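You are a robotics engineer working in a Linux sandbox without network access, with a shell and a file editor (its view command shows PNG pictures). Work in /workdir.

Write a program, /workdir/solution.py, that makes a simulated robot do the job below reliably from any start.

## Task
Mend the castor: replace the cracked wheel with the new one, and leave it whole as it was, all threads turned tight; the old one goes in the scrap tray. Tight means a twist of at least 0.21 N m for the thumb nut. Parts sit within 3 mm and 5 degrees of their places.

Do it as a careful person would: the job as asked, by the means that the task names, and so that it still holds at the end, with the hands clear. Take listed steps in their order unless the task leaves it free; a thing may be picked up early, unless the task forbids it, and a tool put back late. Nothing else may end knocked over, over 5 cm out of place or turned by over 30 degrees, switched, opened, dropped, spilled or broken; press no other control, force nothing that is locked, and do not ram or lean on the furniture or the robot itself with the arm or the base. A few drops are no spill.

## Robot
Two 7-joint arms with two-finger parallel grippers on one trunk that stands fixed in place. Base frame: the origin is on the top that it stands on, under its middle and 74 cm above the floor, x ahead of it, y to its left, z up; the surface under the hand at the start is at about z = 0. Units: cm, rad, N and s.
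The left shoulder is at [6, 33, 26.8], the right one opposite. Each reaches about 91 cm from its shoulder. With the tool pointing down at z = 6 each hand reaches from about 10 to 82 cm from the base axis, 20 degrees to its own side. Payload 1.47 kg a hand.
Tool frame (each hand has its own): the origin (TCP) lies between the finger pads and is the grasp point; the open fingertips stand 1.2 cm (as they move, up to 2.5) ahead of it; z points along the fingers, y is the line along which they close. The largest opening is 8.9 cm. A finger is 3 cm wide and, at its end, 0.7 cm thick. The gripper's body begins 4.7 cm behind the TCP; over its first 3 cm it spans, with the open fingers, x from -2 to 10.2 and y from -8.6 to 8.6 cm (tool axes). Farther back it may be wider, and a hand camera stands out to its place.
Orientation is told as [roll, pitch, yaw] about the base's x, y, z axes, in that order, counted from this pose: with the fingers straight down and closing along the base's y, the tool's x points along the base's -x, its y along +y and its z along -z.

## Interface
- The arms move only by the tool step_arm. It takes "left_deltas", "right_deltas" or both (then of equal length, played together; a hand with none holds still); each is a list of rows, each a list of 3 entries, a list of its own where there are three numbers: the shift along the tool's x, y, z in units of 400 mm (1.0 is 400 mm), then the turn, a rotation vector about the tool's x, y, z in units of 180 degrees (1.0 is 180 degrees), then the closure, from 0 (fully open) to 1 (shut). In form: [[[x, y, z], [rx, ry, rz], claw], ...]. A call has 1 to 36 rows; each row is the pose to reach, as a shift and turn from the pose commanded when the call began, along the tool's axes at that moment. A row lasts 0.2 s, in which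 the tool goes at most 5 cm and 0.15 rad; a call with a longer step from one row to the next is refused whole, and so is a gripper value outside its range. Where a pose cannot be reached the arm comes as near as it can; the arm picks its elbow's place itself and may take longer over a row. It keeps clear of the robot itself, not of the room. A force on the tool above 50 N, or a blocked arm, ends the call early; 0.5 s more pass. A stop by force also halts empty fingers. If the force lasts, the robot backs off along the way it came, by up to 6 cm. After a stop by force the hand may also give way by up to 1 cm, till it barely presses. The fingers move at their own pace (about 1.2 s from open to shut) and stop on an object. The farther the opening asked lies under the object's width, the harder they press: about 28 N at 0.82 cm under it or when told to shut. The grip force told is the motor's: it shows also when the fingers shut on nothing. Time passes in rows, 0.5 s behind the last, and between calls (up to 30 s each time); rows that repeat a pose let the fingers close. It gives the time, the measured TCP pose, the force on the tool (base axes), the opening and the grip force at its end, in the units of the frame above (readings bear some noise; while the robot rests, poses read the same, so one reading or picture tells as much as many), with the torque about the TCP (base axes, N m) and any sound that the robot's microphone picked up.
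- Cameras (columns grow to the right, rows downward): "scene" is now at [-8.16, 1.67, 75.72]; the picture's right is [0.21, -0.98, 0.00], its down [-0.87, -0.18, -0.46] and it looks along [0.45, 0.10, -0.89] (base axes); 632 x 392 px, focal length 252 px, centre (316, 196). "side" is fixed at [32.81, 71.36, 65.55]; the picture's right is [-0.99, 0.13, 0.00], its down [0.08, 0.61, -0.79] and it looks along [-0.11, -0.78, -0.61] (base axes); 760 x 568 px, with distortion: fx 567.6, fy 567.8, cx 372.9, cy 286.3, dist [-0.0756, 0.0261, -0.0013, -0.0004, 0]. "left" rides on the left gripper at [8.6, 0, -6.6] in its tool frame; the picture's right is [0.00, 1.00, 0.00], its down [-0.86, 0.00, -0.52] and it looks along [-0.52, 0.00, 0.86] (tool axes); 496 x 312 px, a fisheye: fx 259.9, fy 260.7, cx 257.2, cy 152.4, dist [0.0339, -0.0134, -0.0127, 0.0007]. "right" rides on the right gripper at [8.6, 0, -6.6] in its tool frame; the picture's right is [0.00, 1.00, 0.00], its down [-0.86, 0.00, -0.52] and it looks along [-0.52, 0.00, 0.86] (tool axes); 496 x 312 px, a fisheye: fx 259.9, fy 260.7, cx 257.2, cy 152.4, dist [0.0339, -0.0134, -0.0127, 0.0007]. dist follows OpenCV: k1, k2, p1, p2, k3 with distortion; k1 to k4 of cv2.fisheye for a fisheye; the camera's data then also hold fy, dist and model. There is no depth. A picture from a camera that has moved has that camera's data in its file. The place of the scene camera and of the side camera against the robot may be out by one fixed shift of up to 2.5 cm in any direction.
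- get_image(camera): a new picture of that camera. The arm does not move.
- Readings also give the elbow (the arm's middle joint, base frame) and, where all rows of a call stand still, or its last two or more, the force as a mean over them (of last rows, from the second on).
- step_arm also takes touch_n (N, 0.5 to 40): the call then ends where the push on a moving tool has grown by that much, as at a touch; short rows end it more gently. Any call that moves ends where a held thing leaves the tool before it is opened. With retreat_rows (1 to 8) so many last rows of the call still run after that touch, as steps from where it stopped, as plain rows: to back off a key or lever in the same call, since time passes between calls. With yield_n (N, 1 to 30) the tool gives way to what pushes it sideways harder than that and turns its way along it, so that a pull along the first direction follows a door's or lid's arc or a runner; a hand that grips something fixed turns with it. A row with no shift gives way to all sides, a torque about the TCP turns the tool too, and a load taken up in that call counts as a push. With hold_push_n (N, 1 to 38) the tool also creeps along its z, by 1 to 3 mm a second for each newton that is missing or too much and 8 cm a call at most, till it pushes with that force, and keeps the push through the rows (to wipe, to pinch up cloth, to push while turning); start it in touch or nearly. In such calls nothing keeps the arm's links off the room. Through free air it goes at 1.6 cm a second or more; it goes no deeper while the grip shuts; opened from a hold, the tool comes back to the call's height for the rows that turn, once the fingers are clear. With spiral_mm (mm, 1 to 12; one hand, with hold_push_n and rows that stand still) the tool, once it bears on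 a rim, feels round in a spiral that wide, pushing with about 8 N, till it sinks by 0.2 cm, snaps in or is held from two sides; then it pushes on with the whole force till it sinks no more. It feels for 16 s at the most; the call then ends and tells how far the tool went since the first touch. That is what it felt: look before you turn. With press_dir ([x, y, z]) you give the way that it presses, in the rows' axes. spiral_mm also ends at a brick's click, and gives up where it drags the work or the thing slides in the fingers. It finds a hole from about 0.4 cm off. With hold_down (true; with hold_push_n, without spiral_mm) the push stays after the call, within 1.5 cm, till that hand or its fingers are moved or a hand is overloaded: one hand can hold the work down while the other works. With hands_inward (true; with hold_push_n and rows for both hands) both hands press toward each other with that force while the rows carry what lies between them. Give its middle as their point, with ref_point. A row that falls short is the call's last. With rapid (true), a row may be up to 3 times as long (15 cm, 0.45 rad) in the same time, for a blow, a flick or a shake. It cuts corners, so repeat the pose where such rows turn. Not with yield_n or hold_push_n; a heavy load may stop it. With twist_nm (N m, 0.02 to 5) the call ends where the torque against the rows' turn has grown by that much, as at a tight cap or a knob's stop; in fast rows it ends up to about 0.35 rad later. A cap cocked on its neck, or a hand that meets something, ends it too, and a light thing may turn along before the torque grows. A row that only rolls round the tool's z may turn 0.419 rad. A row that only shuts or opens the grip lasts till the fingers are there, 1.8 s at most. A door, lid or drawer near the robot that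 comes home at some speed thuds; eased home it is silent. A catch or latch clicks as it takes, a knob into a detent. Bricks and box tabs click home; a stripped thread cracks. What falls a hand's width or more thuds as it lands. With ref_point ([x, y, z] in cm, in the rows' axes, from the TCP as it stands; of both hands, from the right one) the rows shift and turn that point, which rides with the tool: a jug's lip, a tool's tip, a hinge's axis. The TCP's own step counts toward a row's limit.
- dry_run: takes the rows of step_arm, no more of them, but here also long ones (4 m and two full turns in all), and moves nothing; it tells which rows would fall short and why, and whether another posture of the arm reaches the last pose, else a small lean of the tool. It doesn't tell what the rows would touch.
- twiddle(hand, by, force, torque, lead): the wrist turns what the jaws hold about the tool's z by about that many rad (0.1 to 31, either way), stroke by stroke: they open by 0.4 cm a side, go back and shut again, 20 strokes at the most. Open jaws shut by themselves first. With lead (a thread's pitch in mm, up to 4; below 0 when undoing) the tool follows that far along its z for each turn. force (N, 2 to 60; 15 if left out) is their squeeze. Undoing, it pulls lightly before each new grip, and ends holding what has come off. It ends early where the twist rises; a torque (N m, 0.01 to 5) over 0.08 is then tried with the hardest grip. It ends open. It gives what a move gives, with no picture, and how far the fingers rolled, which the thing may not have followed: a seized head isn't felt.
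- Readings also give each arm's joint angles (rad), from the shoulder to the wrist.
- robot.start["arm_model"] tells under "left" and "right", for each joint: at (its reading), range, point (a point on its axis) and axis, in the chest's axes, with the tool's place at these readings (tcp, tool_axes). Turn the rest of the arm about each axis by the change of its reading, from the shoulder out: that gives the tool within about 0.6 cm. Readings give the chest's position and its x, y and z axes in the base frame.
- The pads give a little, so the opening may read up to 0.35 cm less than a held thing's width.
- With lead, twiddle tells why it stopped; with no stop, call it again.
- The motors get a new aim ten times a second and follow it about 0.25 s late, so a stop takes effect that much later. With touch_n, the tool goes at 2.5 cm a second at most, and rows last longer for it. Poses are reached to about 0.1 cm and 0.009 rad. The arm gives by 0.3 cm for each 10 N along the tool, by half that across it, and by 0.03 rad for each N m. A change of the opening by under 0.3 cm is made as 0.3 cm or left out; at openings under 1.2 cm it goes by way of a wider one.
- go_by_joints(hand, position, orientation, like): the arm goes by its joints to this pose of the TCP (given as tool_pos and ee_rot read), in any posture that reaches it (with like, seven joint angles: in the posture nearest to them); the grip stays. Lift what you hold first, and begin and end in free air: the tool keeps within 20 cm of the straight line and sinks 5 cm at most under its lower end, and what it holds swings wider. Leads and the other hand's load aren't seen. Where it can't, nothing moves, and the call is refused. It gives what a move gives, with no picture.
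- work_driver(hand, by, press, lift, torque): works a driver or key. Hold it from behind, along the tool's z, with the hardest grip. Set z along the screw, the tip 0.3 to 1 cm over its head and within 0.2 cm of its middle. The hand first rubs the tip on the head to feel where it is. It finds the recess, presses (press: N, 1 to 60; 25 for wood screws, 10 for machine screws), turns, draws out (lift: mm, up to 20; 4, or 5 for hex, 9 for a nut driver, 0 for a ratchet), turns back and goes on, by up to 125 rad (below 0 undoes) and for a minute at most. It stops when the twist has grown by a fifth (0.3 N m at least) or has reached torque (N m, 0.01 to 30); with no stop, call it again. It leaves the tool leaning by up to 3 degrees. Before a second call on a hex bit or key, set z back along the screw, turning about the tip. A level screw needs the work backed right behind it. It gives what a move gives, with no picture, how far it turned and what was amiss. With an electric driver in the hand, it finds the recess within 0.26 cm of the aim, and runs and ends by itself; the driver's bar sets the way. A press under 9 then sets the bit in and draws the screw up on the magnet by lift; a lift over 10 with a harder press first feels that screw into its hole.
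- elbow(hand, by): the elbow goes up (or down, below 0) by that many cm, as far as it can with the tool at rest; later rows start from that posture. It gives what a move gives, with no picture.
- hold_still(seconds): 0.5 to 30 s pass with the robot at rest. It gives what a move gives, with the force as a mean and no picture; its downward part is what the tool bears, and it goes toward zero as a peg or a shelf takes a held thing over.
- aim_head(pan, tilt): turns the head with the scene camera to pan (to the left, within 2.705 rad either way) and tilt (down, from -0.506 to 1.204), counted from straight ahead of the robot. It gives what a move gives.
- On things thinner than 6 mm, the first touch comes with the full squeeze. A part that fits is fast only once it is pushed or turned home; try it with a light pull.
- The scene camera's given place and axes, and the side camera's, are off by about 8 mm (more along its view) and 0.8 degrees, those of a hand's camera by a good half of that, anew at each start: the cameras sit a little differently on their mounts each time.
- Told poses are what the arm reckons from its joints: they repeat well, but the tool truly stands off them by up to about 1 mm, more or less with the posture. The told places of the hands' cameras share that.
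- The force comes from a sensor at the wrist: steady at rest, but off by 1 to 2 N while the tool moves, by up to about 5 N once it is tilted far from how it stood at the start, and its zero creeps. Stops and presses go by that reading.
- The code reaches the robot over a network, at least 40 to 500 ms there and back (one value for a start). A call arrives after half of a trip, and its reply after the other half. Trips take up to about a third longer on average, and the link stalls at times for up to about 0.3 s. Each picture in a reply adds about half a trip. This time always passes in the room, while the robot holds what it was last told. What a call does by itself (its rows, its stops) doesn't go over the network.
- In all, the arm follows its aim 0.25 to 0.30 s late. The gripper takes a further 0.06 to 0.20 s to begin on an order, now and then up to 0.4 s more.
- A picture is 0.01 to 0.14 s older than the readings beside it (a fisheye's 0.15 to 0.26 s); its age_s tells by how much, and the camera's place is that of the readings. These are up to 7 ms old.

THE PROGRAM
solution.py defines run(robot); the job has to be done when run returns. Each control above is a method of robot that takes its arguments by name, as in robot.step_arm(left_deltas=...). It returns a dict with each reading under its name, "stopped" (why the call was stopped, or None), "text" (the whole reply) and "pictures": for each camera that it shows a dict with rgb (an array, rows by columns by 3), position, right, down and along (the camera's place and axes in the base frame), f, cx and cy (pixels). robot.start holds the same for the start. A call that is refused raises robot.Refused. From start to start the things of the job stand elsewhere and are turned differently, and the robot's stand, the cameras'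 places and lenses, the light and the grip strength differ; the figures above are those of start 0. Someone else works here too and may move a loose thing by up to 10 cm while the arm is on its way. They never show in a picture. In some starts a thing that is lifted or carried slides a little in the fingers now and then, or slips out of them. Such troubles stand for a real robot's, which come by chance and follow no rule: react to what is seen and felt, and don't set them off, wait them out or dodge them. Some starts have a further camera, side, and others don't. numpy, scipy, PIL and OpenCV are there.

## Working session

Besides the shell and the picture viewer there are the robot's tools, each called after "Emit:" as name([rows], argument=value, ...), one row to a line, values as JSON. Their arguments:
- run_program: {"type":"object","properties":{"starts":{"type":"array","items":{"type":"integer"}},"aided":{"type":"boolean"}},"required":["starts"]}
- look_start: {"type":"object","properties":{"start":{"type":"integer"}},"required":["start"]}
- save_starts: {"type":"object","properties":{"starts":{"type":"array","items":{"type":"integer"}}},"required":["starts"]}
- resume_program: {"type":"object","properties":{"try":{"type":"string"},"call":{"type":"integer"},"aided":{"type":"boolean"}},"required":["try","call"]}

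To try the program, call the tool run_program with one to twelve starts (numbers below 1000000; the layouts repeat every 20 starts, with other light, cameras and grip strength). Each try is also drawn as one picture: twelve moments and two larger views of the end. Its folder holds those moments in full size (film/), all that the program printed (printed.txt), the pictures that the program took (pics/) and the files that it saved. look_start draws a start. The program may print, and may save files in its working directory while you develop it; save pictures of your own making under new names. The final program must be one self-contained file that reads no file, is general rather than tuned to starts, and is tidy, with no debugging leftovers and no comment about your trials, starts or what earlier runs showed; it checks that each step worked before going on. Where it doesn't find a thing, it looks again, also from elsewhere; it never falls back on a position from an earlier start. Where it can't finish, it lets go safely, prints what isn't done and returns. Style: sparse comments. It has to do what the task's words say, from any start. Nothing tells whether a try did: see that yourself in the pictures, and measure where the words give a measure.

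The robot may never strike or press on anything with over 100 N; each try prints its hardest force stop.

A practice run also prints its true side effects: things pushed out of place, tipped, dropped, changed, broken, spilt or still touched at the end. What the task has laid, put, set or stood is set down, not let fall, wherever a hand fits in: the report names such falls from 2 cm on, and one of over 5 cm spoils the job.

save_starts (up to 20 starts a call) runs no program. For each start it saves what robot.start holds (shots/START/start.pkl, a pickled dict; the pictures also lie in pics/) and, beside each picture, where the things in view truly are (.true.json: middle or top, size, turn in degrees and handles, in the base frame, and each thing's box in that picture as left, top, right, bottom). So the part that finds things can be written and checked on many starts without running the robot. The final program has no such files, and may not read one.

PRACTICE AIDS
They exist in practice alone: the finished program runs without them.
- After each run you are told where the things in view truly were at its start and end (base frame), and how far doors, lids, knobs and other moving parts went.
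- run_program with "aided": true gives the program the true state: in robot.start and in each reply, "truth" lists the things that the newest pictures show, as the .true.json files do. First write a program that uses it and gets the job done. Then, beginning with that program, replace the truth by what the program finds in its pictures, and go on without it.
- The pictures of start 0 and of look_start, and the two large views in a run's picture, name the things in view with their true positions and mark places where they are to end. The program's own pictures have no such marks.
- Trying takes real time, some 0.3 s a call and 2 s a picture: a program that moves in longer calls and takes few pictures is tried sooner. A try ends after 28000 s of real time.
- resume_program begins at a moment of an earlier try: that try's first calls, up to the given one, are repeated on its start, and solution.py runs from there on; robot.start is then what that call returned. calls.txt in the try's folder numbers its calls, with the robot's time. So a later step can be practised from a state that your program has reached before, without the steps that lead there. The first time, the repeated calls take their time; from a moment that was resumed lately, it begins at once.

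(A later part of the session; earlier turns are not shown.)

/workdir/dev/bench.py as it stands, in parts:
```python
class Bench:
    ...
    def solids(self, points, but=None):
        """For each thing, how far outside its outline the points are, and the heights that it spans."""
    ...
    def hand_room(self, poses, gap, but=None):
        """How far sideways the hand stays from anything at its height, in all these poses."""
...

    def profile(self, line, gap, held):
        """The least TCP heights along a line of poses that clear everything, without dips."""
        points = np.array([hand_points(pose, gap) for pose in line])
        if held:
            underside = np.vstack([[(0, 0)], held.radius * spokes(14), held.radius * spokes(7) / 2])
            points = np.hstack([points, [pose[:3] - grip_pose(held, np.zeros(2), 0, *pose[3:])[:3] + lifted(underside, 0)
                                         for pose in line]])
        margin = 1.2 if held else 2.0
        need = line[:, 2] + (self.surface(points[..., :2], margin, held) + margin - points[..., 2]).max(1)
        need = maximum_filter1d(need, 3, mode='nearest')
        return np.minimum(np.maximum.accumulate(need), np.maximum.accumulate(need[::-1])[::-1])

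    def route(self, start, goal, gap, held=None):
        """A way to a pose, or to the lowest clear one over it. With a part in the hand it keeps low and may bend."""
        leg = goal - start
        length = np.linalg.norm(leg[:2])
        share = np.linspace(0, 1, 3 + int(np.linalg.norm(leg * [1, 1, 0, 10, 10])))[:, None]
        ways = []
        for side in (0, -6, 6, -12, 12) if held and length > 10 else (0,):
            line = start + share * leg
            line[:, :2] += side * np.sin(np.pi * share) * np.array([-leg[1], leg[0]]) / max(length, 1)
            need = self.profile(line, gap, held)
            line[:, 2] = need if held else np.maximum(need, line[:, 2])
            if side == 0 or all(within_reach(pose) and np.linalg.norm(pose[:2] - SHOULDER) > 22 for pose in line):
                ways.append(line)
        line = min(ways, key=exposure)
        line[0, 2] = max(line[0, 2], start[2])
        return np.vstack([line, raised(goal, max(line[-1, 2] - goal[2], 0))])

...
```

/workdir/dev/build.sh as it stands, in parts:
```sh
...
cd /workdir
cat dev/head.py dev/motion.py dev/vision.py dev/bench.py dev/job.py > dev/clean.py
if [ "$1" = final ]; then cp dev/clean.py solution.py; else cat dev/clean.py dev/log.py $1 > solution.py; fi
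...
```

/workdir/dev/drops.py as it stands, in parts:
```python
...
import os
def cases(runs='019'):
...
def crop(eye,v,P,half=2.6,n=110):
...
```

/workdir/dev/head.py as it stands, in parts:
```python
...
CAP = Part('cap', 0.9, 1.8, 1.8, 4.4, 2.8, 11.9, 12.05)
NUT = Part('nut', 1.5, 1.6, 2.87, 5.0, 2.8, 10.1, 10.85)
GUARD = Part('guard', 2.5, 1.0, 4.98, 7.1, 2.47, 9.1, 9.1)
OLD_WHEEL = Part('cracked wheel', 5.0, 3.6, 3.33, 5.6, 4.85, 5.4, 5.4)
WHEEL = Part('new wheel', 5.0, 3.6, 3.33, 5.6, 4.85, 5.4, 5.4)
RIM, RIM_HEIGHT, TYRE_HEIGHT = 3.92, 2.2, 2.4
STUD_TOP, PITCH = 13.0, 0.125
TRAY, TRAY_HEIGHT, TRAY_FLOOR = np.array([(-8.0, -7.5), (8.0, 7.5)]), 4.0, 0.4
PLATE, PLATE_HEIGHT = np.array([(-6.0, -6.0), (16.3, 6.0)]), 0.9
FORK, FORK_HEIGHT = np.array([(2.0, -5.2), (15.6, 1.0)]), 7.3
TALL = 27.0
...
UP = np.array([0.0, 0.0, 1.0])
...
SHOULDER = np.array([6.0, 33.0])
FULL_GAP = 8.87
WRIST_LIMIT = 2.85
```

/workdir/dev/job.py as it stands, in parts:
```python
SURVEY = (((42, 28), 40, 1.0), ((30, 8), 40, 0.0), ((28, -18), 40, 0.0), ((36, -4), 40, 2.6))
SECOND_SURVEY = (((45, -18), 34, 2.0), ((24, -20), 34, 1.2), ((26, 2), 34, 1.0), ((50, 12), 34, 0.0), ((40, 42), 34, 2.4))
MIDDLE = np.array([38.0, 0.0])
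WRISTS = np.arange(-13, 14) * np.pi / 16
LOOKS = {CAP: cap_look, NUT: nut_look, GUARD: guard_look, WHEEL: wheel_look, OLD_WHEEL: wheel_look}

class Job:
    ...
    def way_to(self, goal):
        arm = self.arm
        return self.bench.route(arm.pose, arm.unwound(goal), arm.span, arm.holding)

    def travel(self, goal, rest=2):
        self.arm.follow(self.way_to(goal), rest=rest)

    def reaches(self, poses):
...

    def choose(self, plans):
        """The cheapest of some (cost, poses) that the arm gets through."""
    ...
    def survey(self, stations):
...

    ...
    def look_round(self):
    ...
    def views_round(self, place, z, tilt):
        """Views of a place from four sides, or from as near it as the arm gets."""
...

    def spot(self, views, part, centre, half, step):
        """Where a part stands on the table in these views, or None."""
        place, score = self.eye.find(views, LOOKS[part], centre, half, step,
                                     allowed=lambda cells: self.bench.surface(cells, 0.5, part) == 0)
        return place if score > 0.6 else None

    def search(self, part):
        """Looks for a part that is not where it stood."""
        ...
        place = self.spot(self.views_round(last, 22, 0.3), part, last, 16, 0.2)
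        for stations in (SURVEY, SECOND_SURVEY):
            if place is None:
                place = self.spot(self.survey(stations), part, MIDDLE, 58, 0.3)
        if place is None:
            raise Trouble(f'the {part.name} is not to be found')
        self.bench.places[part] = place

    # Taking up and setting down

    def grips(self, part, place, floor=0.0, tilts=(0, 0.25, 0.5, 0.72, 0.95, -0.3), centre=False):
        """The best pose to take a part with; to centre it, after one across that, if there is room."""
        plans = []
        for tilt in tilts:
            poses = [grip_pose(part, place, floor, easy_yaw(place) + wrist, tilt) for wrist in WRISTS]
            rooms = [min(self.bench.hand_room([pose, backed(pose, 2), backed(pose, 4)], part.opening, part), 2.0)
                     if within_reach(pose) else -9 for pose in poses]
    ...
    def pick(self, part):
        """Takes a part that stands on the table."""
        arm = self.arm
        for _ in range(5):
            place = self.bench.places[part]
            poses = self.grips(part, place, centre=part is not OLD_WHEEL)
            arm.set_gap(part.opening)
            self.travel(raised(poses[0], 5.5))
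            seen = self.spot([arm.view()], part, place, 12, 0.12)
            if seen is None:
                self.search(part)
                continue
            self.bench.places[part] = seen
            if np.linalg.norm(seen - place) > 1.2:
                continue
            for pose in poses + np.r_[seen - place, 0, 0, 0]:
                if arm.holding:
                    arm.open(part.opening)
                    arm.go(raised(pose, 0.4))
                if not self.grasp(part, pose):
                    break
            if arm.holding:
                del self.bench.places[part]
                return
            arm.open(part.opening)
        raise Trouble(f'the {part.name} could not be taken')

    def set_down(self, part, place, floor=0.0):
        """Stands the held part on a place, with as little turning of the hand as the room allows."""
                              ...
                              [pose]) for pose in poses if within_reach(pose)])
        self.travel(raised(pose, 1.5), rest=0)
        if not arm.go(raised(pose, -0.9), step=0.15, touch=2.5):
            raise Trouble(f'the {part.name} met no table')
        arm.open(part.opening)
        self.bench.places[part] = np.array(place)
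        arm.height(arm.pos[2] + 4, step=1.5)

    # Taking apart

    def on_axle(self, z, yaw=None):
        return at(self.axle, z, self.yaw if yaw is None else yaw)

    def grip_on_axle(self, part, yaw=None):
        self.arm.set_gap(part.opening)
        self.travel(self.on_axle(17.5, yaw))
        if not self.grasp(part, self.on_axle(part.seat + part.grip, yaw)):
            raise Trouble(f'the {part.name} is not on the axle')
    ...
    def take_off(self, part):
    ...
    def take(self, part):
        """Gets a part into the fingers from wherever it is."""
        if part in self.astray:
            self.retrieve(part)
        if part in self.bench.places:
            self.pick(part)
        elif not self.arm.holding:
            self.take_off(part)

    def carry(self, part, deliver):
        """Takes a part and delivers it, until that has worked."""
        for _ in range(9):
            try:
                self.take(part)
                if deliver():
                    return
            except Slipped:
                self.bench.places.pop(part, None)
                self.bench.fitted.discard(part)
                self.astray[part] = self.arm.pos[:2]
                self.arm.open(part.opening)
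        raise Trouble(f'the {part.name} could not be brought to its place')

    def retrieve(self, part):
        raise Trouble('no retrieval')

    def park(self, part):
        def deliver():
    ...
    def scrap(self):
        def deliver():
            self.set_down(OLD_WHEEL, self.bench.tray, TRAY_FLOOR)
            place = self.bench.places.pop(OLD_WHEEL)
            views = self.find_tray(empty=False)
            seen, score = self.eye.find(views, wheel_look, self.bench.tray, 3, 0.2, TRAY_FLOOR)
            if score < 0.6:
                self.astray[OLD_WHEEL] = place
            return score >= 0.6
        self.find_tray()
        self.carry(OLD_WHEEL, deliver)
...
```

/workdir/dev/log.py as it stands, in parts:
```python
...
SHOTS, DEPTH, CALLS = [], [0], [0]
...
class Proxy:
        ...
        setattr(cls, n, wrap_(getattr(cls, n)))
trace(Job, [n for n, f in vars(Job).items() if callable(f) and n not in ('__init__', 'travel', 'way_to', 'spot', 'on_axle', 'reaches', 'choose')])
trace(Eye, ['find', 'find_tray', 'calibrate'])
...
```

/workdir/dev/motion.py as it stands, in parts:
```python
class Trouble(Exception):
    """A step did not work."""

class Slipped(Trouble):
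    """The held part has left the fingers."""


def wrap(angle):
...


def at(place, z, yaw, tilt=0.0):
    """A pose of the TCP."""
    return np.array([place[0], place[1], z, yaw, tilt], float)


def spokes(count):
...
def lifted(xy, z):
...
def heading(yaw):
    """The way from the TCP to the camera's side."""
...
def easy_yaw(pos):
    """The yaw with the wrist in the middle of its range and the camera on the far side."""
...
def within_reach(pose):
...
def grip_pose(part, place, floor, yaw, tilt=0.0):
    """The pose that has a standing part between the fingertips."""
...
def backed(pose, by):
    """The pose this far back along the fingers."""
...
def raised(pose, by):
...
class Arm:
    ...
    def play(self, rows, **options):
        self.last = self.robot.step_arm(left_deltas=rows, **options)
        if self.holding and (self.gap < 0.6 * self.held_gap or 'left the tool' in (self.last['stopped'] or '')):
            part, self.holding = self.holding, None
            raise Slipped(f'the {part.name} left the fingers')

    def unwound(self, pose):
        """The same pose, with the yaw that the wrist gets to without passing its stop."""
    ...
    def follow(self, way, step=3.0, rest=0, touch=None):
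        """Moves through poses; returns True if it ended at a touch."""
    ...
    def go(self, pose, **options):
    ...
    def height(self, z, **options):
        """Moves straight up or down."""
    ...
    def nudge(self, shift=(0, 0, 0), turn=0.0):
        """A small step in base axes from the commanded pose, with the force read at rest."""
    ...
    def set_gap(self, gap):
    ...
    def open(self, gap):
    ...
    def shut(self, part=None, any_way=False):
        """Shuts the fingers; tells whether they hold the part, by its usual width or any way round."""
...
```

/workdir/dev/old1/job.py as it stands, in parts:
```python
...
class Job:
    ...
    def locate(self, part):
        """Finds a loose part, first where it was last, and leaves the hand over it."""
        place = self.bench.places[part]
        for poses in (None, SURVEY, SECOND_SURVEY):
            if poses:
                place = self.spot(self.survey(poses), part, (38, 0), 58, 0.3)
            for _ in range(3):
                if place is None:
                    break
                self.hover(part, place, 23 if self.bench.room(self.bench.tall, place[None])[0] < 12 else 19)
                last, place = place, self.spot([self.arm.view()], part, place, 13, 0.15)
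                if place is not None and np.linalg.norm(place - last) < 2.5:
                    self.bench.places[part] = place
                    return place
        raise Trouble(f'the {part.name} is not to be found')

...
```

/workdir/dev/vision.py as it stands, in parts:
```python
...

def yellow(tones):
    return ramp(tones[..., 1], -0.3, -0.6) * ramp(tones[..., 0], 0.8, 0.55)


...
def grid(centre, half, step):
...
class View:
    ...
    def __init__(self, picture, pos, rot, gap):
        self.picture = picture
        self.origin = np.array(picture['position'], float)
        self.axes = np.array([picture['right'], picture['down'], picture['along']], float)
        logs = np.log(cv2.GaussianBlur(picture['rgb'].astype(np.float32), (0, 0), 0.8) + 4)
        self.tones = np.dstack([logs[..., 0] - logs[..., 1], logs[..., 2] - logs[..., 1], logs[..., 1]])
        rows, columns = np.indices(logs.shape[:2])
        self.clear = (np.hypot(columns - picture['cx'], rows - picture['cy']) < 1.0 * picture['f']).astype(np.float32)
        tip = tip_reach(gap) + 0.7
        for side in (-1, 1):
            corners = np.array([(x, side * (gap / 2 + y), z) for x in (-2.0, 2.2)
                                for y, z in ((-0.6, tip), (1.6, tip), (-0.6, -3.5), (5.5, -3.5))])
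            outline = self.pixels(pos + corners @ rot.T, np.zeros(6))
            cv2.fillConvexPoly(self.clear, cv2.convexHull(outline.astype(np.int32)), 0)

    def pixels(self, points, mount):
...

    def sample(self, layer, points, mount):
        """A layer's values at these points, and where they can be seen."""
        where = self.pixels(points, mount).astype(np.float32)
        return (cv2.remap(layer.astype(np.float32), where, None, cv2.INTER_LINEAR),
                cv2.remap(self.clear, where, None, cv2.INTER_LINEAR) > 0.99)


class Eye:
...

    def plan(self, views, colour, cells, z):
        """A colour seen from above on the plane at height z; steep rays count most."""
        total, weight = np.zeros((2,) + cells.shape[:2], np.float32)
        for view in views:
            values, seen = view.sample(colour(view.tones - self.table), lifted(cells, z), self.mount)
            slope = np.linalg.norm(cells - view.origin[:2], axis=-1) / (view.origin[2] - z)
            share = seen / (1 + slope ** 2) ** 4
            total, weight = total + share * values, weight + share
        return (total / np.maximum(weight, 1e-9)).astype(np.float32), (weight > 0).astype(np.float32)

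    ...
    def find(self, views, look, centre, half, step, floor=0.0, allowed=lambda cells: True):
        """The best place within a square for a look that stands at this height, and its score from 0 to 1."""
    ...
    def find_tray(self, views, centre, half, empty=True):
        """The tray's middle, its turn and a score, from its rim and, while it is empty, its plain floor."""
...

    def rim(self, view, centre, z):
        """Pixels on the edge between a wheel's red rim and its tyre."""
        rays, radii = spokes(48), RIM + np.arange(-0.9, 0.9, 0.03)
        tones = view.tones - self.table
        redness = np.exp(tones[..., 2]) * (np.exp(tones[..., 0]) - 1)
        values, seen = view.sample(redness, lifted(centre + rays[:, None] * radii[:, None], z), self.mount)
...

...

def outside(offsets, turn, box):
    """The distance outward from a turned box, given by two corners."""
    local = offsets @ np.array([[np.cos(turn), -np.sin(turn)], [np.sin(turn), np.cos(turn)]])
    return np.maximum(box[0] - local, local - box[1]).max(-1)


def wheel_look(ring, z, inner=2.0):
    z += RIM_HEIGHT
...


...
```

```bash
cd /workdir; python3 - <<'E'
v=open('dev/vision.py').read()
v=v.replace('''    def rim(self''','''    def axis_scores(self, views, part, centre, axes):
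        """How well a small part's outline and dark bore fit the views, if its top points along each of these axes."""
        colour, sections = SHAPES[part]
        patch, scores = grid((0, 0), 2.4, 0.08), np.zeros(len(axes))
        for view in views:
            ray = unit(centre - view.origin)
            frame = np.array([unit(np.cross(ray, UP)), np.cross(unit(np.cross(ray, UP)), ray), ray])
            tones = view.tones - self.table
            (body, seen), (lit, _) = (view.sample(layer(tones), centre + patch @ frame[:2], self.mount) for layer in (colour, light))
            dark = np.clip(cv2.GaussianBlur(lit, (0, 0), 5) - lit, 0, 0.4)
            for k, axis in enumerate(axes @ frame.T):
                solid, bore = outlines(patch[4:-4, 4:-4], axis, sections)
                fit = (cv2.matchTemplate((np.minimum(body, 1) - 0.4) * seen, solid - bore, cv2.TM_CCORR)
                       + cv2.matchTemplate(12 * (dark - 0.12) * seen, bore, cv2.TM_CCORR))
                scores[k] += fit.max() * 0.08 ** 2 / len(views)
        return scores

    def rim(self''')
v=v.replace('''def wheel_look''','''def outlines(patch, axis, sections):
    """Masks of a turned part and of its bore's mouth, for an axis given in a view's own frame."""
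    long, end_on = np.hypot(*axis[:2]) + 1e-9, abs(axis[2])
    along, across = patch @ axis[:2] / long, patch @ [-axis[1], axis[0]] / long

    def cylinder(radius, low, high):
        beyond = np.maximum(np.maximum(low * long - along, along - high * long), 0)
        return np.hypot(beyond / (end_on + 1e-3), across) < radius
    solid = np.any([cylinder(*section) for section in sections], 0)
    end = sections[0][1] if axis[2] > 0 else sections[-1][2]
    bore = cylinder(BORE, end, end) & (end_on > 0.2) & (axis[2] > 0 or sections is not SHAPES[CAP][1])
    return solid.astype(np.float32), bore.astype(np.float32)


def wheel_look''')
v+='''

# Colour, and sections as (radius, from, to) about the middle, from the underside up.
SHAPES = {CAP: (whitish, ((0.9, -0.9, 0.6), (0.65, 0.6, 0.9))), NUT: (yellow, ((0.93, -0.8, -0.2), (1.5, -0.2, 0.8)))}
'''
open('dev/vision.py','w').write(v)
m=open('dev/motion.py').read()
m=m.replace("def at(place","def unit(vector):\n    return vector / (np.linalg.norm(vector) + 1e-12)\n\n\ndef at(place")
open('dev/motion.py','w').write(m)
E
sed -i 's/^STUD_TOP, PITCH = 13.0, 0.125/STUD_TOP, PITCH, BORE = 13.0, 0.125, 0.4/' dev/head.py
cat > /tmp/m.py <<'E'
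exec(open('/workdir/dev/drops.py').read())
E=np.r_[90,-90,np.repeat([-45,0,40],24)]; A=np.r_[0,0,np.tile(np.arange(24)*15,3)]
axes=np.stack([np.cos(np.radians(E))*np.cos(np.radians(A)),np.cos(np.radians(E))*np.sin(np.radians(A)),np.sin(np.radians(E))],-1)
for run,part,eye,b,far,near,t,slip in cases():
    if not t or part not in SHAPES or len(near)<3: continue
    c=np.array(t['centre'])+[0.1,-0.1,0.1]; t0=time.time(); s=eye.axis_scores(near,part,c,axes); k=s.argmax()
    print(run[9:],part.name,f"t{t['tilt']} y{t['yaw']} -> tilt {90-E[k]} az {A[k]}", np.array([s[E==e].max() for e in (90,40,0,-45,-90)])-s.max(), round(s.max(),2))
print(time.time()-t0)
E
python3 /tmp/m.py | sort -k2,2 -s
```

```text
0.20104122161865234
1 cap t90 y-70.0 -> tilt 90 az 30 [-0.32 -0.29  0.   -0.67 -1.17] 1.11
10 cap t0 y-91.0 -> tilt 50 az 315 [-0.01  0.   -0.01 -0.19 -0.83] 1.38
11 cap t90 y-41.0 -> tilt 90 az 225 [-0.26 -0.21  0.   -0.58 -1.05] 1.07
12 cap t90 y33.0 -> tilt 90 az 300 [-0.17 -0.09  0.   -0.63 -1.01] 1.12
14 cap t90 y38.0 -> tilt 90 az 135 [-0.34 -0.24  0.   -0.54 -1.19] 1.7
16 cap t0 y-92.0 -> tilt 0 az 0 [ 0.   -0.11 -0.08 -0.25 -0.78] 1.23
18 cap t90 y-22.0 -> tilt 90 az 240 [-0.32 -0.28  0.   -0.46 -1.05] 1.0
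2 cap t90 y12.0 -> tilt 90 az 30 [-0.19 -0.19  0.   -0.04 -0.86] 0.69
3 cap t0 y-92.0 -> tilt 90 az 240 [-0.04 -0.07  0.   -0.5  -0.89] 0.85
5 cap t90 y114.0 -> tilt 90 az 210 [-0.27 -0.2   0.   -0.59 -1.09] 1.11
7 cap t135 y-85.0 -> tilt 135 az 15 [-0.46 -0.38 -0.4   0.   -1.2 ] 1.15
8 cap t0 y-96.0 -> tilt 135 az 180 [-0.05 -0.11 -0.02  0.   -0.63] 0.98
1 nut t0 y84.0 -> tilt 0 az 0 [ 0.   -1.29 -2.21 -1.87 -0.56] 5.38
11 nut t0 y64.0 -> tilt 0 az 0 [ 0.   -0.93 -1.96 -1.52 -0.51] 4.85
12 nut t0 y19.0 -> tilt 0 az 0 [ 0.   -0.8  -2.23 -1.67 -0.13] 5.18
14 nut t0 y73.0 -> tilt 0 az 0 [ 0.   -1.17 -2.38 -1.78 -0.59] 5.22
18 nut t0 y-76.0 -> tilt 0 az 0 [ 0.   -1.06 -2.23 -1.79 -0.33] 5.23
2 nut t180 y37.0 -> tilt 180 az 0 [-0.05 -0.96 -1.95 -1.73  0.  ] 4.88
3 nut t0 y151.0 -> tilt 0 az 0 [ 0.   -0.49 -0.54 -0.49 -0.08] 2.19
5 nut t180 y-129.0 -> tilt 180 az 0 [-0.45 -1.37 -1.89 -1.56  0.  ] 4.94
8 nut t180 y-178.0 -> tilt 180 az 0 [-0.37 -1.5  -1.96 -1.65  0.  ] 5.18
```

```bash
cd /workdir; python3 - <<'E'
v=open('dev/vision.py').read()
v=v.replace("self.picture = picture\n","self.picture, self.layers = picture, {}\n")
v=v.replace('''    def sample(self, layer, points, mount):
        """A layer's values at these points, and where they can be seen."""
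        where = self.pixels(points, mount).astype(np.float32)
        return (cv2.remap(layer.astype(np.float32), where, None, cv2.INTER_LINEAR),
                cv2.remap(self.clear, where, None, cv2.INTER_LINEAR) > 0.99)
''','')
v=v.replace('''    def plan(self''','''    def sample(self, view, colour, points):
        """A colour's strength at these points, and where they can be seen."""
        if colour not in view.layers:
            view.layers[colour] = colour(view.tones - self.table).astype(np.float32)
        where = view.pixels(points, self.mount).astype(np.float32)
        return (cv2.remap(view.layers[colour], where, None, cv2.INTER_LINEAR),
                cv2.remap(view.clear, where, None, cv2.INTER_LINEAR) > 0.99)

    def plan(self''')
v=v.replace("view.sample(colour(view.tones - self.table), lifted(cells, z), self.mount)","self.sample(view, colour, lifted(cells, z))")
v=v.replace('''            tones = view.tones - self.table
            (body, seen), (lit, _) = (view.sample(layer(tones), centre + patch @ frame[:2], self.mount) for layer in (colour, light))
''','''            (body, seen), (lit, _) = (self.sample(view, layer, centre + patch @ frame[:2]) for layer in (colour, light))
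''')
v=v.replace('''        tones = view.tones - self.table
        redness = np.exp(tones[..., 2]) * (np.exp(tones[..., 0]) - 1)
        values, seen = view.sample(redness, lifted(centre + rays[:, None] * radii[:, None], z), self.mount)
''','''        values, seen = self.sample(view, redness, lifted(centre + rays[:, None] * radii[:, None], z))
''')
v=v.replace('''def yellow''','''def redness(tones):
    return np.exp(tones[..., 2]) * (np.exp(tones[..., 0]) - 1)


def yellow''')
open('dev/vision.py','w').write(v)

b=open('dev/bench.py').read()
i=b.index('    def route')
b=b[:i]+'''    def route(self, corners, gap, held=None):
        """A way through poses, ending at the last or at the lowest clear one over it. With a part held it keeps low."""
        line = np.vstack([np.linspace(start, end, 3 + int(np.linalg.norm((end - start) * [0.8, 0.8, 0, 8, 8])))
                          for start, end in zip(corners, corners[1:])])
        need = self.profile(line, gap, held)
        line[:, 2] = need if held else np.maximum(need, line[:, 2])
        line[0, 2] = max(line[0, 2], corners[0][2])
        return np.vstack([line, raised(corners[-1], max(line[-1, 2] - corners[-1][2], 0))])

    def exposure(self, way, held):
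        """Grows with a way's length, and much more where the part hangs high or over other things."""
        over = self.surface(way[1:, :2], held.radius, held) > 2
        return np.linalg.norm(np.diff(way[:, :3], axis=0), axis=1) @ (1 + (way[1:, 2] - held.grip) ** 2 / 25 + 8 * over)

    def carrying_routes(self, start, goal, held):
        """The straight way and ways round a corner, the least exposed first."""
        ways = [self.route([start, goal], held.width, held)]
        for end in (start, goal) if np.linalg.norm((goal - start)[:2]) > 10 else ():
            for corner in end[:2] + 16 * spokes(10):
                before, after = (np.linalg.norm(corner - pose[:2]) for pose in (start, goal))
                pose = np.r_[corner, (start[2:] * after + goal[2:] * before) / (before + after)]
                if within_reach(pose) and corner[0] > 14 and np.linalg.norm(corner - SHOULDER) > 22:
                    ways.append(self.route([start, pose, goal], held.width, held))
        return sorted(ways, key=lambda way: self.exposure(way, held))

    def roomy_spots(self, part, near, count):
        """Places with room for the hand all round, the nearest first, and how crowded each still is."""
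        cells = self.cells[::6, ::6].reshape(-1, 2)
        crowding = np.maximum(np.abs(np.linalg.norm(cells - SHOULDER, axis=-1) - 46) - 15, 0)
        crowding += np.maximum(20 - cells[:, 0], 0) + np.maximum(22 - np.linalg.norm(cells - SHOULDER * [1, -1], axis=-1), 0)
        for distance, _, top in self.solids(cells, part):
            crowding += (top > 0) * np.maximum((12 if top > 7 else part.radius + 6) - distance, 0)
        order = np.argsort(np.linalg.norm(cells - near, axis=-1) + 10 * crowding)[:count]
        return zip(cells[order], crowding[order])

    def free_spot(self, part, yaw):
        """A roomy place with a short, low way to it from the axle."""
        def cost(spot):
            way = self.route([at(self.axle, 0, yaw), at(spot[0], 0, yaw)], part.width, part)
            return self.exposure(way, part) + 30 * spot[1]
        return min(self.roomy_spots(part, self.axle, 16), key=cost)[0]

    def likely(self, part, cells, floor, tried):
        """How well each cell will do for a fallen part whose underside is at this height."""
        low, high = self.surface(cells, -0.6, part), self.surface(cells, part.radius, part)
        weight = 1.0 * (low - 1.2 < floor) * (floor < np.where(high < TALL, high, low) + 1.6)
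        wheels = [self.axle if wheel in self.fitted else self.places.get(wheel) for wheel in {WHEEL, OLD_WHEEL} - {part}]
        wheels = [place for place in wheels if place is not None]
        for place in [*tried, *(wheels if part.radius > 4 else ())]:
            weight *= np.linalg.norm(cells - place, axis=-1) > part.radius + 0.5
        if part is CAP and floor < 10:
            local = turned(cells - self.axle, self.turn)
            metal = np.linalg.norm(np.abs(local - PLATE.mean(0)) - BOLTS, axis=-1) < 1.3
            metal |= (outside(cells - self.axle, self.turn, FORK) < 0.3) & (np.linalg.norm(local, axis=-1) > 5)
            for place in wheels:
                metal |= np.linalg.norm(cells - place, axis=-1) < 1.6
            weight *= 1 - 0.6 * metal
        return weight
'''
b=b.replace("margin = 1.2 if held else 2.0","margin = 1.4 if held else 2.0")
open('dev/bench.py','w').write(b)
v=open('dev/vision.py').read()
v=v.replace('''def outside(offsets, turn, box):
    """The distance outward from a turned box, given by two corners."""
    local = offsets @ np.array([[np.cos(turn), -np.sin(turn)], [np.sin(turn), np.cos(turn)]])
''','''def turned(offsets, turn):
    return offsets @ np.array([[np.cos(turn), -np.sin(turn)], [np.sin(turn), np.cos(turn)]])


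def outside(offsets, turn, box):
    """The distance outward from a turned box, given by two corners."""
    local = turned(offsets, turn)
''')
open('dev/vision.py','w').write(v)
h=open('dev/head.py').read()
h=h.replace("PLATE, PLATE_HEIGHT = np.array([(-6.0, -6.0), (16.3, 6.0)]), 0.9","PLATE, PLATE_HEIGHT, BOLTS = np.array([(-6.0, -6.0), (16.3, 6.0)]), 0.9, np.array([10.1, 4.95])")
open('dev/head.py','w').write(h)

j=open('dev/job.py').read()
j=j.replace('''        return self.bench.route(arm.pose, arm.unwound(goal), arm.span, arm.holding)

    def travel(self, goal, rest=2):
        self.arm.follow(self.way_to(goal), rest=rest)
''','''        return self.bench.route([arm.pose, arm.unwound(goal)], arm.span, arm.holding)

    def travel(self, goal, rest=2):
        arm = self.arm
        ways = self.bench.carrying_routes(arm.pose, arm.unwound(goal), arm.holding)[:5] if arm.holding else []
        way = next((way for way in ways if arm.reaches(way)), None)
        arm.follow(self.way_to(goal) if way is None else way, rest=rest)
''')
a=j.index('    def spot('); b=j.index('    # Taking up')
j=j[:a]+'''    def sweep(self, views, part, centre, half, step, floors, tried=()):
        """The likeliest place of a part, the height of its underside there, and a score."""
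        hits = [(*self.eye.find(views, LOOKS[part], centre, half, step, floor,
                                lambda cells: self.bench.likely(part, cells, floor, tried)), floor) for floor in floors]
        place, score, floor = max(hits, key=lambda hit: hit[1])
        return place, floor, score

    def locate(self, part, last, tried):
        """Looks for a part round where it last was and then everywhere, and checks each find from near by."""
        self.arm.set_gap(FULL_GAP)
        for stations in (None, SURVEY, SECOND_SURVEY):
            views = self.survey(stations) if stations else self.views_round(last, 22, 0.3)
            for _ in range(3):
                place, floor, score = self.sweep(views, part, *((MIDDLE, 58, 0.3) if stations else (last, 32, 0.25)),
                                                 (0.0, 2.2, 7.5, 10.1, part.lands), tried)
                if score < 0.4:
                    break
                seen, floor, score = self.sweep(self.views_round(place, floor + 11, 0.0), part, place, 2.5, 0.12,
                                                floor + np.arange(-8, 9) * 0.3, tried)
                if score > 0.58:
                    return seen, floor
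                tried.append(place)
        raise Trouble(f'the {part.name} is not to be found')

'''+j[b:]
j=j.replace('''            seen = self.spot([arm.view()], part, place, 12, 0.12)
            if seen is None:
                self.search(part)
                continue
            self.bench.places[part] = seen
''','''            seen, _, score = self.sweep([arm.view()], part, place, 3, 0.08, [0.0])
            if score < 0.6:
                break
            self.bench.places[part] = seen
''').replace('''            if arm.holding:
                del self.bench.places[part]
                return
            arm.open(part.opening)
        raise Trouble(f'the {part.name} could not be taken')
''','''            if arm.holding:
                del self.bench.places[part]
                return
            arm.open(part.opening)
        raise Astray(f'the {part.name} is not as it was left')
''').replace('''        for _ in range(5):
            place = self.bench.places[part]''','''        for _ in range(3):
            place = self.bench.places[part]''')
j=j.replace('''    # Taking apart
''','''    # Getting back a part that has fallen or been moved

    def grab(self, part, place, floor):
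        """Takes a part however it lies; tells whether it came."""
        arm = self.arm
        pose, = self.grips(part, place, floor)
        arm.set_gap(part.opening)
        self.travel(backed(pose, 4))
        if not arm.go(backed(pose, 4), step=1.0, touch=7) and arm.go(pose, step=0.3, touch=4):
            arm.nudge(UP * 0.2)
        stuck = not arm.shut(part, any_way=True) or arm.go(backed(arm.pose, 2.5), step=0.4, touch=10)
        if not stuck and np.linalg.norm(place - self.axle) < part.radius:
            stuck = arm.height(max(arm.pos[2], STUD_TOP + part.grip + 0.8), step=0.4, touch=12)
        if stuck:
            arm.open(part.opening)
            arm.go(backed(pose, 4), step=1.5)
        return not stuck

    def turning_place(self, part, near):
        """A place and a yaw with room to lay the hand nearly flat."""
        plans = []
        for place, crowding in self.bench.roomy_spots(part, near, 70):
            for wrist in (-2.0, -1.6, -1.2, 1.2, 1.6, 2.0):
                poses = [grip_pose(part, place, 0.1, easy_yaw(place) + wrist, tilt) for tilt in (0.0, STEEP_TILT, FLAT_TILT)]
                room = min(self.bench.hand_room(poses, part.opening, part), 5)
                if room > 1.5 and all(map(within_reach, poses)):
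                    plans.append((0.03 * np.linalg.norm(place - near) + crowding - 0.5 * room, poses))
        upright = self.choose(plans)[0]
        return upright[:2], upright[3]

    def inspect(self, part, place):
        """Where a small part lies on the open table and which way its top points, or None."""
        self.arm.set_gap(FULL_GAP)
        views = self.views_round(place, 5.0, -0.3)
        place, floor, score = self.sweep(views, part, place, 5, 0.08, (-0.3, 0.0, 0.3))
        if score < 0.5 or len(views) < 3:
            return None
        scores = self.eye.axis_scores(views, part, np.r_[place, floor + part.height / 2], AXES)
        return place, AXES[scores.argmax()]

    def quarter_turn(self, part, place, axis, spot, yaw):
        """Takes the part with the hand at one tilt and sets it down at another, so that its top comes up."""
        arm = self.arm
        if axis[2] < -0.9:
            take, tilt = grip_pose(part, place, -0.1, yaw, FLAT_TILT), STEEP_TILT
        else:
            wrist = np.clip(wrap(np.arctan2(-axis[1], -axis[0]) - easy_yaw(place)), -WRIST_LIMIT, WRIST_LIMIT)
            ahead = easy_yaw(place) + wrist
            take, tilt = grip_pose(part, place + 0.5 * heading(ahead), -0.1, ahead, 0.0), FLAT_TILT
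        arm.set_gap(part.opening)
        self.travel(raised(take, 3))
        if arm.go(take, step=0.2, touch=3):
            arm.nudge(UP * 0.2)
        if arm.shut(part, any_way=True):
            arm.height(6.5, step=1.5)
            over = arm.unwound(at(spot, 6.5, yaw, arm.tilt))
            arm.follow([over, at(spot - tilt * heading(yaw), 6.5, over[3], tilt)])
            arm.height(4.5)
            arm.height(1.2, step=0.15, touch=2.5)
        arm.open(part.opening)
        arm.height(8, step=1.5)

    def stand_up(self, part, spot, yaw):
        """Turns a small part on the open table until its top is up."""
        for _ in range(9):
            found = self.inspect(part, spot)
            if found is None:
                raise Astray(f'the {part.name} has rolled away')
            self.bench.places[part], axis = found
            if axis[2] > 0.9:
                return
            self.quarter_turn(part, *found, spot, yaw)
        raise Trouble(f'the {part.name} does not stand up')

    def retrieve(self, part):
        """Leaves a lost part upright at a known place on the table, or upright in the fingers."""
        tried = []
        for attempt in range(6):
            place, floor = self.locate(part, self.astray[part], tried)
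            on_axle = np.linalg.norm(place - self.axle) < 0.6 and abs(floor - part.lands) < 0.7
            surface = float(self.bench.surface(place[None], part.radius, part)[0])
            if on_axle:
                place, floor = self.axle, part.lands
            elif surface == 0 and floor < 0.5 and part not in SHAPES:
                self.bench.places[part] = place
                return
            elif floor < surface + 0.7 < PLATE_HEIGHT + 1:
                floor = float(self.bench.surface(place[None], 1.0, part)[0])
            spot, yaw = self.turning_place(part, place) if part in SHAPES else (self.bench.free_spot(part, self.yaw), None)
            if not self.grab(part, place, max(floor, 0.0)):
                tried += [place] * (attempt % 2)
            elif on_axle or part is OLD_WHEEL:
                return
            else:
                self.set_down(part, spot)
                return self.stand_up(part, spot, yaw) if part in SHAPES else None
        raise Trouble(f'the {part.name} could not be taken')

    # Taking apart
''')
j=j.replace('''    def retrieve(self, part):
        raise Trouble('no retrieval')

''','')
j=j.replace('''            self.retrieve(part)
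        if part in''','''            self.retrieve(part)
            del self.astray[part]
        if part in''')
j=j.replace('''            except Slipped:
                self.bench.places.pop(part, None)
                self.bench.fitted.discard(part)
                self.astray[part] = self.arm.pos[:2]
                self.arm.open(part.opening)
''','''            except Astray:
                self.bench.places.pop(part, None)
                self.bench.fitted.discard(part)
                self.astray[part] = self.arm.pos[:2]
                self.arm.open(part.opening)
''')
j=j.replace('''            place = self.bench.places.pop(OLD_WHEEL)
            views = self.find_tray(empty=False)
            seen, score = self.eye.find(views, wheel_look, self.bench.tray, 3, 0.2, TRAY_FLOOR)
            if score < 0.6:
                self.astray[OLD_WHEEL] = place
            return score >= 0.6
''','''            views = self.find_tray(empty=False)
            if self.eye.find(views, wheel_look, self.bench.tray, 3, 0.2, TRAY_FLOOR)[1] < 0.6:
                raise Astray('the cracked wheel is not in the tray')
            return True
''')
j=j.replace("LOOKS = {","FLAT_TILT, STEEP_TILT = 1.12, -0.45\nAXES = np.vstack([UP, -UP, lifted(spokes(24), 0), lifted(spokes(24), -1) / np.sqrt(2), lifted(spokes(24), 0.8) / 1.28])\nLOOKS = {")
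open('dev/job.py','w').write(j)
m=open('dev/motion.py').read()
m=m.replace('''class Slipped(Trouble):
    """The held part has left the fingers."""''','''class Astray(Trouble):
    """A part has left the fingers, or is not where it should be."""''').replace("raise Slipped","raise Astray")
open('dev/motion.py','w').write(m)
E
cat > dev/ex15.py <<'E'


TRUE = {CAP: 'axle cap', NUT: 'thumb nut', GUARD: 'thread guard', OLD_WHEEL: 'cracked wheel', WHEEL: 'new wheel'}
def truth(robot, part):
    t = [t for s in SHOTS[-4:] for t in s['truth'] if t['name'] == TRUE[part]]
    return t[-1] if t else {}
def run(robot):
    robot = Proxy(robot); job = Job(robot); arm = job.arm; job.look_round(); out = []
    for part in (CAP, NUT):
        try:
            spot, yaw = job.turning_place(part, job.axle); print(part.name, spot, round(wrap(yaw - easy_yaw(spot)), 1))
            job.take_off(part); job.set_down(part, spot); line = ''
            for k in range(7):
                a = len(SHOTS); found = job.inspect(part, spot); t = truth(robot, part)
                out.append(dict(part=part.name, slip=np.r_[spot, 0], shots=(a, a, len(SHOTS)), truth=t, fitted=[])); pickle.dump(out, open('drops.pkl', 'wb'))
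                if found is None: line += f' none/{t.get("tilt")}'; break
                place, axis = found; job.bench.places[part] = place
                line += f' {np.degrees(np.arccos(axis[2])):.0f}/{t.get("tilt")}({np.linalg.norm(place - t["centre"][:2]):.1f})'
                if k >= 2 and axis[2] > 0.9: break
                job.quarter_turn(part, place, -axis if k < 2 else axis, spot, yaw)
            print(line)
        except Trouble as e: print(part.name, line, e); break
E
sed -i "s/'spot', 'on_axle'/'on_axle'/; s/^trace(Eye, .*/trace(Eye, ['find_tray', 'calibrate'])/" dev/log.py; dev/build.sh dev/ex15.py
```

```text
1249 solution.py
```

Emit:
run_program(starts=[1,2,5,7,12,14], aided=true)

```text
start 1: the program ran to its end; ended at 390 s after 204 calls; force stops 0; side effects: none; picture: runs/020_start1/film.png
truly, at the start (base frame, cm): new wheel middle [42.8, -23.0, 1.8], turned -162.0 degrees; thread guard middle [32.9, -4.9, 9.6], turned -90.0 degrees; thumb nut middle [32.9, -4.9, 10.9], turned -90.0 degrees; axle cap middle [32.9, -4.9, 12.8], turned -90.0 degrees; cracked wheel middle [32.9, -4.9, 7.2], turned -90.0 degrees; castor scrap top [32.9, 25.1, 0.4], turned -90.0 degrees; leaflet middle [62.4, -17.5, 13.3], turned -90.0 degrees; scrap tray middle [32.9, 25.1, 2.0], turned -90.0 degrees
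truly, at the end (base frame, cm): new wheel middle [42.8, -23.0, 1.8], turned -162.0 degrees; thread guard middle [32.9, -4.9, 9.6], turned -90.0 degrees; thumb nut middle [32.9, -4.9, 10.9], turned -90.0 degrees; axle cap middle [52.1, 17.3, 0.9], turned -23.0 degrees; cracked wheel middle [32.9, -4.9, 7.2], turned -90.0 degrees; castor scrap top [32.9, 25.1, 0.4], turned -90.0 degrees; scrap tray middle [32.9, 25.1, 2.0], turned -90.0 degrees; leaflet middle [62.4, -17.5, 13.3], turned -90.0 degrees
cap [52. 17.] -1.6
 90/0(0.2) 90/90(0.2) 180/180(0.2) 135/135(0.3) 135/90(0.5) 90/90(0.2) 51/0(0.2)
nut  90/0(0.2) 90/90(0.2) 180/180(0.2) 135/135(0.3) 135/90(0.5) 90/90(0.2) 51/0(0.2) a place is out of reach

start 2: the program ran to its end; ended at 246 s after 133 calls; force stops 0; side effects: none; picture: runs/020_start2/film.png
truly, at the start (base frame, cm): new wheel middle [33.2, -20.5, 1.8], turned -167.0 degrees; thread guard middle [27.9, -4.9, 9.6], turned -90.0 degrees; thumb nut middle [27.9, -4.9, 10.9], turned -90.0 degrees; axle cap middle [27.9, -4.9, 12.8], turned -90.0 degrees; cracked wheel middle [27.9, -4.9, 7.2], turned -90.0 degrees; castor scrap top [27.9, 25.1, 0.4], turned -90.0 degrees; leaflet middle [56.4, -15.3, 13.3], turned -96.0 degrees; scrap tray middle [27.9, 25.1, 2.0], turned -90.0 degrees
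truly, at the end (base frame, cm): new wheel middle [33.2, -20.5, 1.8], turned -167.0 degrees; thread guard middle [27.9, -4.9, 9.6], turned -90.0 degrees; thumb nut middle [27.9, -4.9, 10.9], turned -90.0 degrees; axle cap middle [46.1, 20.3, 0.9], turned 43.0 degrees; cracked wheel middle [27.9, -4.9, 7.2], turned -90.0 degrees; castor scrap top [27.9, 25.1, 0.4], turned -90.0 degrees; scrap tray middle [27.9, 25.1, 2.0], turned -90.0 degrees; leaflet middle [56.4, -15.3, 13.3], turned -96.0 degrees
cap [46. 20.] -1.6
cap  90/0(0.1) 90/90(0.2) 180/180(0.2) 90/90(0.3) stopped in row 5 (left hand): the arm was blocked (forearm on something outside); the commanded pose is now the measured one

start 5: the program ran to its end; ended at 466 s after 278 calls; force stops 0; side effects: none; picture: runs/020_start5/film.png
truly, at the start (base frame, cm): new wheel middle [12.0, -14.4, 1.8], turned 117.0 degrees; thread guard middle [27.9, -4.9, 9.6], turned -90.0 degrees; thumb nut middle [27.9, -4.9, 10.9], turned -90.0 degrees; axle cap middle [27.9, -4.9, 12.8], turned -90.0 degrees; cracked wheel middle [27.9, -4.9, 7.2], turned -90.0 degrees; castor scrap top [27.9, 25.1, 0.4], turned -90.0 degrees; leaflet middle [50.2, -22.9, 13.3], turned -92.0 degrees; scrap tray middle [27.9, 25.1, 2.0], turned -90.0 degrees
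truly, at the end (base frame, cm): new wheel middle [12.0, -14.4, 1.8], turned 117.0 degrees; thread guard middle [27.9, -4.9, 9.6], turned -90.0 degrees; thumb nut middle [55.0, 20.1, 0.8], turned -62.0 degrees; axle cap middle [46.3, 17.4, 0.9], turned 128.0 degrees; cracked wheel middle [27.9, -4.9, 7.2], turned -90.0 degrees; castor scrap top [27.9, 25.1, 0.4], turned -90.0 degrees; scrap tray middle [27.9, 25.1, 2.0], turned -90.0 degrees; leaflet middle [50.2, -22.9, 13.3], turned -92.0 degrees
cap [46. 17.] -1.6
 51/0(0.3) 90/90(0.4) 135/180(0.7) 90/90(0.5) 51/0(0.3) 180/180(0.6) 90/90(0.3)
nut [55. 20.] -1.6
nut  stopped in row 10 (left hand): the arm was blocked (forearm on something outside); the commanded pose is now the measured one

start 7: the program crashed; ended at 44 s after 27 calls; force stops 0; side effects: none; picture: runs/020_start7/film.png
truly, at the start (base frame, cm): new wheel middle [16.1, -6.6, 1.8], turned 82.0 degrees; thread guard middle [27.9, 5.1, 9.6], turned -90.0 degrees; thumb nut middle [27.9, 5.1, 10.9], turned -90.0 degrees; axle cap middle [27.9, 5.1, 12.8], turned -90.0 degrees; cracked wheel middle [27.9, 5.1, 7.2], turned -90.0 degrees; castor scrap top [27.9, 35.1, 0.4], turned -90.0 degrees; leaflet middle [51.1, -5.3, 13.3], turned -90.0 degrees; scrap tray middle [27.9, 35.1, 2.0], turned -90.0 degrees
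truly, at the end (base frame, cm): new wheel middle [16.1, -6.6, 1.8], turned 82.0 degrees; thread guard middle [27.9, 5.1, 9.6], turned -90.0 degrees; thumb nut middle [27.9, 5.1, 10.9], turned -90.0 degrees; axle cap middle [27.9, 5.1, 12.8], turned -90.0 degrees; cracked wheel middle [27.9, 5.1, 7.2], turned -90.0 degrees; castor scrap top [27.9, 35.1, 0.4], turned -90.0 degrees; leaflet middle [51.1, -5.3, 13.3], turned -90.0 degrees; scrap tray middle [27.9, 35.1, 2.0], turned -90.0 degrees
Traceback (most recent call last):
  File "solution.py", line 1238, in run
    spot, yaw = job.turning_place(part, job.axle); print(part.name, spot, round(wrap(yaw - easy_yaw(spot)), 1))
                ~~~~~~~~~~~~~~~~~^^^^^^^^^^^^^^^^
  File "solution.py", line 1213, in g
    try: v = fn(self, *a, **k)
             ~~^^^^^^^^^^^^^^^
  File "solution.py", line 852, in turning_place
    upright = self.choose(plans)[0]
              ~~~~~~~~~~~^^^^^^^
  File "solution.py", line 672, in choose
    raise Trouble('a place is out of reach')
<run_path>.Trouble: a place is out of reach

During handling of the above exception, another exception occurred:

Traceback (most recent call last):
  File "solution.py", line 1249, in run
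    except Trouble as e: print(part.name, line, e); break
                                          ^^^^
UnboundLocalError: cannot access local variable 'line' where it is not associated with a value

start 12: the program ran to its end; ended at 617 s after 348 calls; force stops 0; side effects: none; picture: runs/020_start12/film.png
truly, at the start (base frame, cm): new wheel middle [28.1, -27.6, 1.8], turned 8.0 degrees; thread guard middle [22.9, -4.9, 9.6], turned -90.0 degrees; thumb nut middle [22.9, -4.9, 10.9], turned -90.0 degrees; axle cap middle [22.9, -4.9, 12.8], turned -90.0 degrees; cracked wheel middle [22.9, -4.9, 7.2], turned -90.0 degrees; castor scrap top [22.9, 25.1, 0.4], turned -90.0 degrees; leaflet middle [52.2, -21.2, 13.3], turned -94.0 degrees; scrap tray middle [22.9, 25.1, 2.0], turned -90.0 degrees
truly, at the end (base frame, cm): new wheel middle [28.1, -27.6, 1.8], turned 8.0 degrees; thread guard middle [22.9, -4.9, 9.6], turned -90.0 degrees; thumb nut middle [51.8, 24.0, 0.8], turned 77.0 degrees; axle cap middle [43.0, 17.0, 0.9], turned 92.0 degrees; cracked wheel middle [22.9, -4.9, 7.2], turned -90.0 degrees; castor scrap top [22.9, 25.1, 0.4], turned -90.0 degrees; scrap tray middle [22.9, 25.1, 2.0], turned -90.0 degrees; leaflet middle [52.2, -21.2, 13.3], turned -94.0 degrees
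cap [43. 17.] -1.6
 51/0(0.4) 90/90(0.5) 135/180(0.8) 90/90(0.4) 51/0(0.4) 135/180(0.7) 90/90(0.5)
nut [52. 23.] -1.2
 0/0(0.1) 51/90(0.3) 0/0(0.1)

start 14: the program crashed; ended at 40 s after 24 calls; force stops 0; side effects: none; picture: runs/020_start14/film.png
truly, at the start (base frame, cm): new wheel middle [13.1, -17.5, 1.8], turned 173.0 degrees; thread guard middle [32.9, 5.1, 9.6], turned -90.0 degrees; thumb nut middle [32.9, 5.1, 10.9], turned -90.0 degrees; axle cap middle [32.9, 5.1, 12.8], turned -90.0 degrees; cracked wheel middle [32.9, 5.1, 7.2], turned -90.0 degrees; castor scrap top [32.9, 35.1, 0.4], turned -90.0 degrees; leaflet middle [53.8, -0.2, 13.3], turned -91.0 degrees; scrap tray middle [32.9, 35.1, 2.0], turned -90.0 degrees
truly, at the end (base frame, cm): new wheel middle [13.1, -17.5, 1.8], turned 173.0 degrees; thread guard middle [32.9, 5.1, 9.6], turned -90.0 degrees; thumb nut middle [32.9, 5.1, 10.9], turned -90.0 degrees; axle cap middle [32.9, 5.1, 12.8], turned -90.0 degrees; cracked wheel middle [32.9, 5.1, 7.2], turned -90.0 degrees; castor scrap top [32.9, 35.1, 0.4], turned -90.0 degrees; leaflet middle [53.8, -0.2, 13.3], turned -91.0 degrees; scrap tray middle [32.9, 35.1, 2.0], turned -90.0 degrees
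Traceback (most recent call last):
  File "solution.py", line 1238, in run
    spot, yaw = job.turning_place(part, job.axle); print(part.name, spot, round(wrap(yaw - easy_yaw(spot)), 1))
                ~~~~~~~~~~~~~~~~~^^^^^^^^^^^^^^^^
  File "solution.py", line 1213, in g
    try: v = fn(self, *a, **k)
             ~~^^^^^^^^^^^^^^^
  File "solution.py", line 852, in turning_place
    upright = self.choose(plans)[0]
              ~~~~~~~~~~~^^^^^^^
  File "solution.py", line 672, in choose
    raise Trouble('a place is out of reach')
<run_path>.Trouble: a place is out of reach

During handling of the above exception, another exception occurred:

Traceback (most recent call last):
  File "solution.py", line 1249, in run
    except Trouble as e: print(part.name, line, e); break
                                          ^^^^
UnboundLocalError: cannot access local variable 'line' where it is not associated with a value
```

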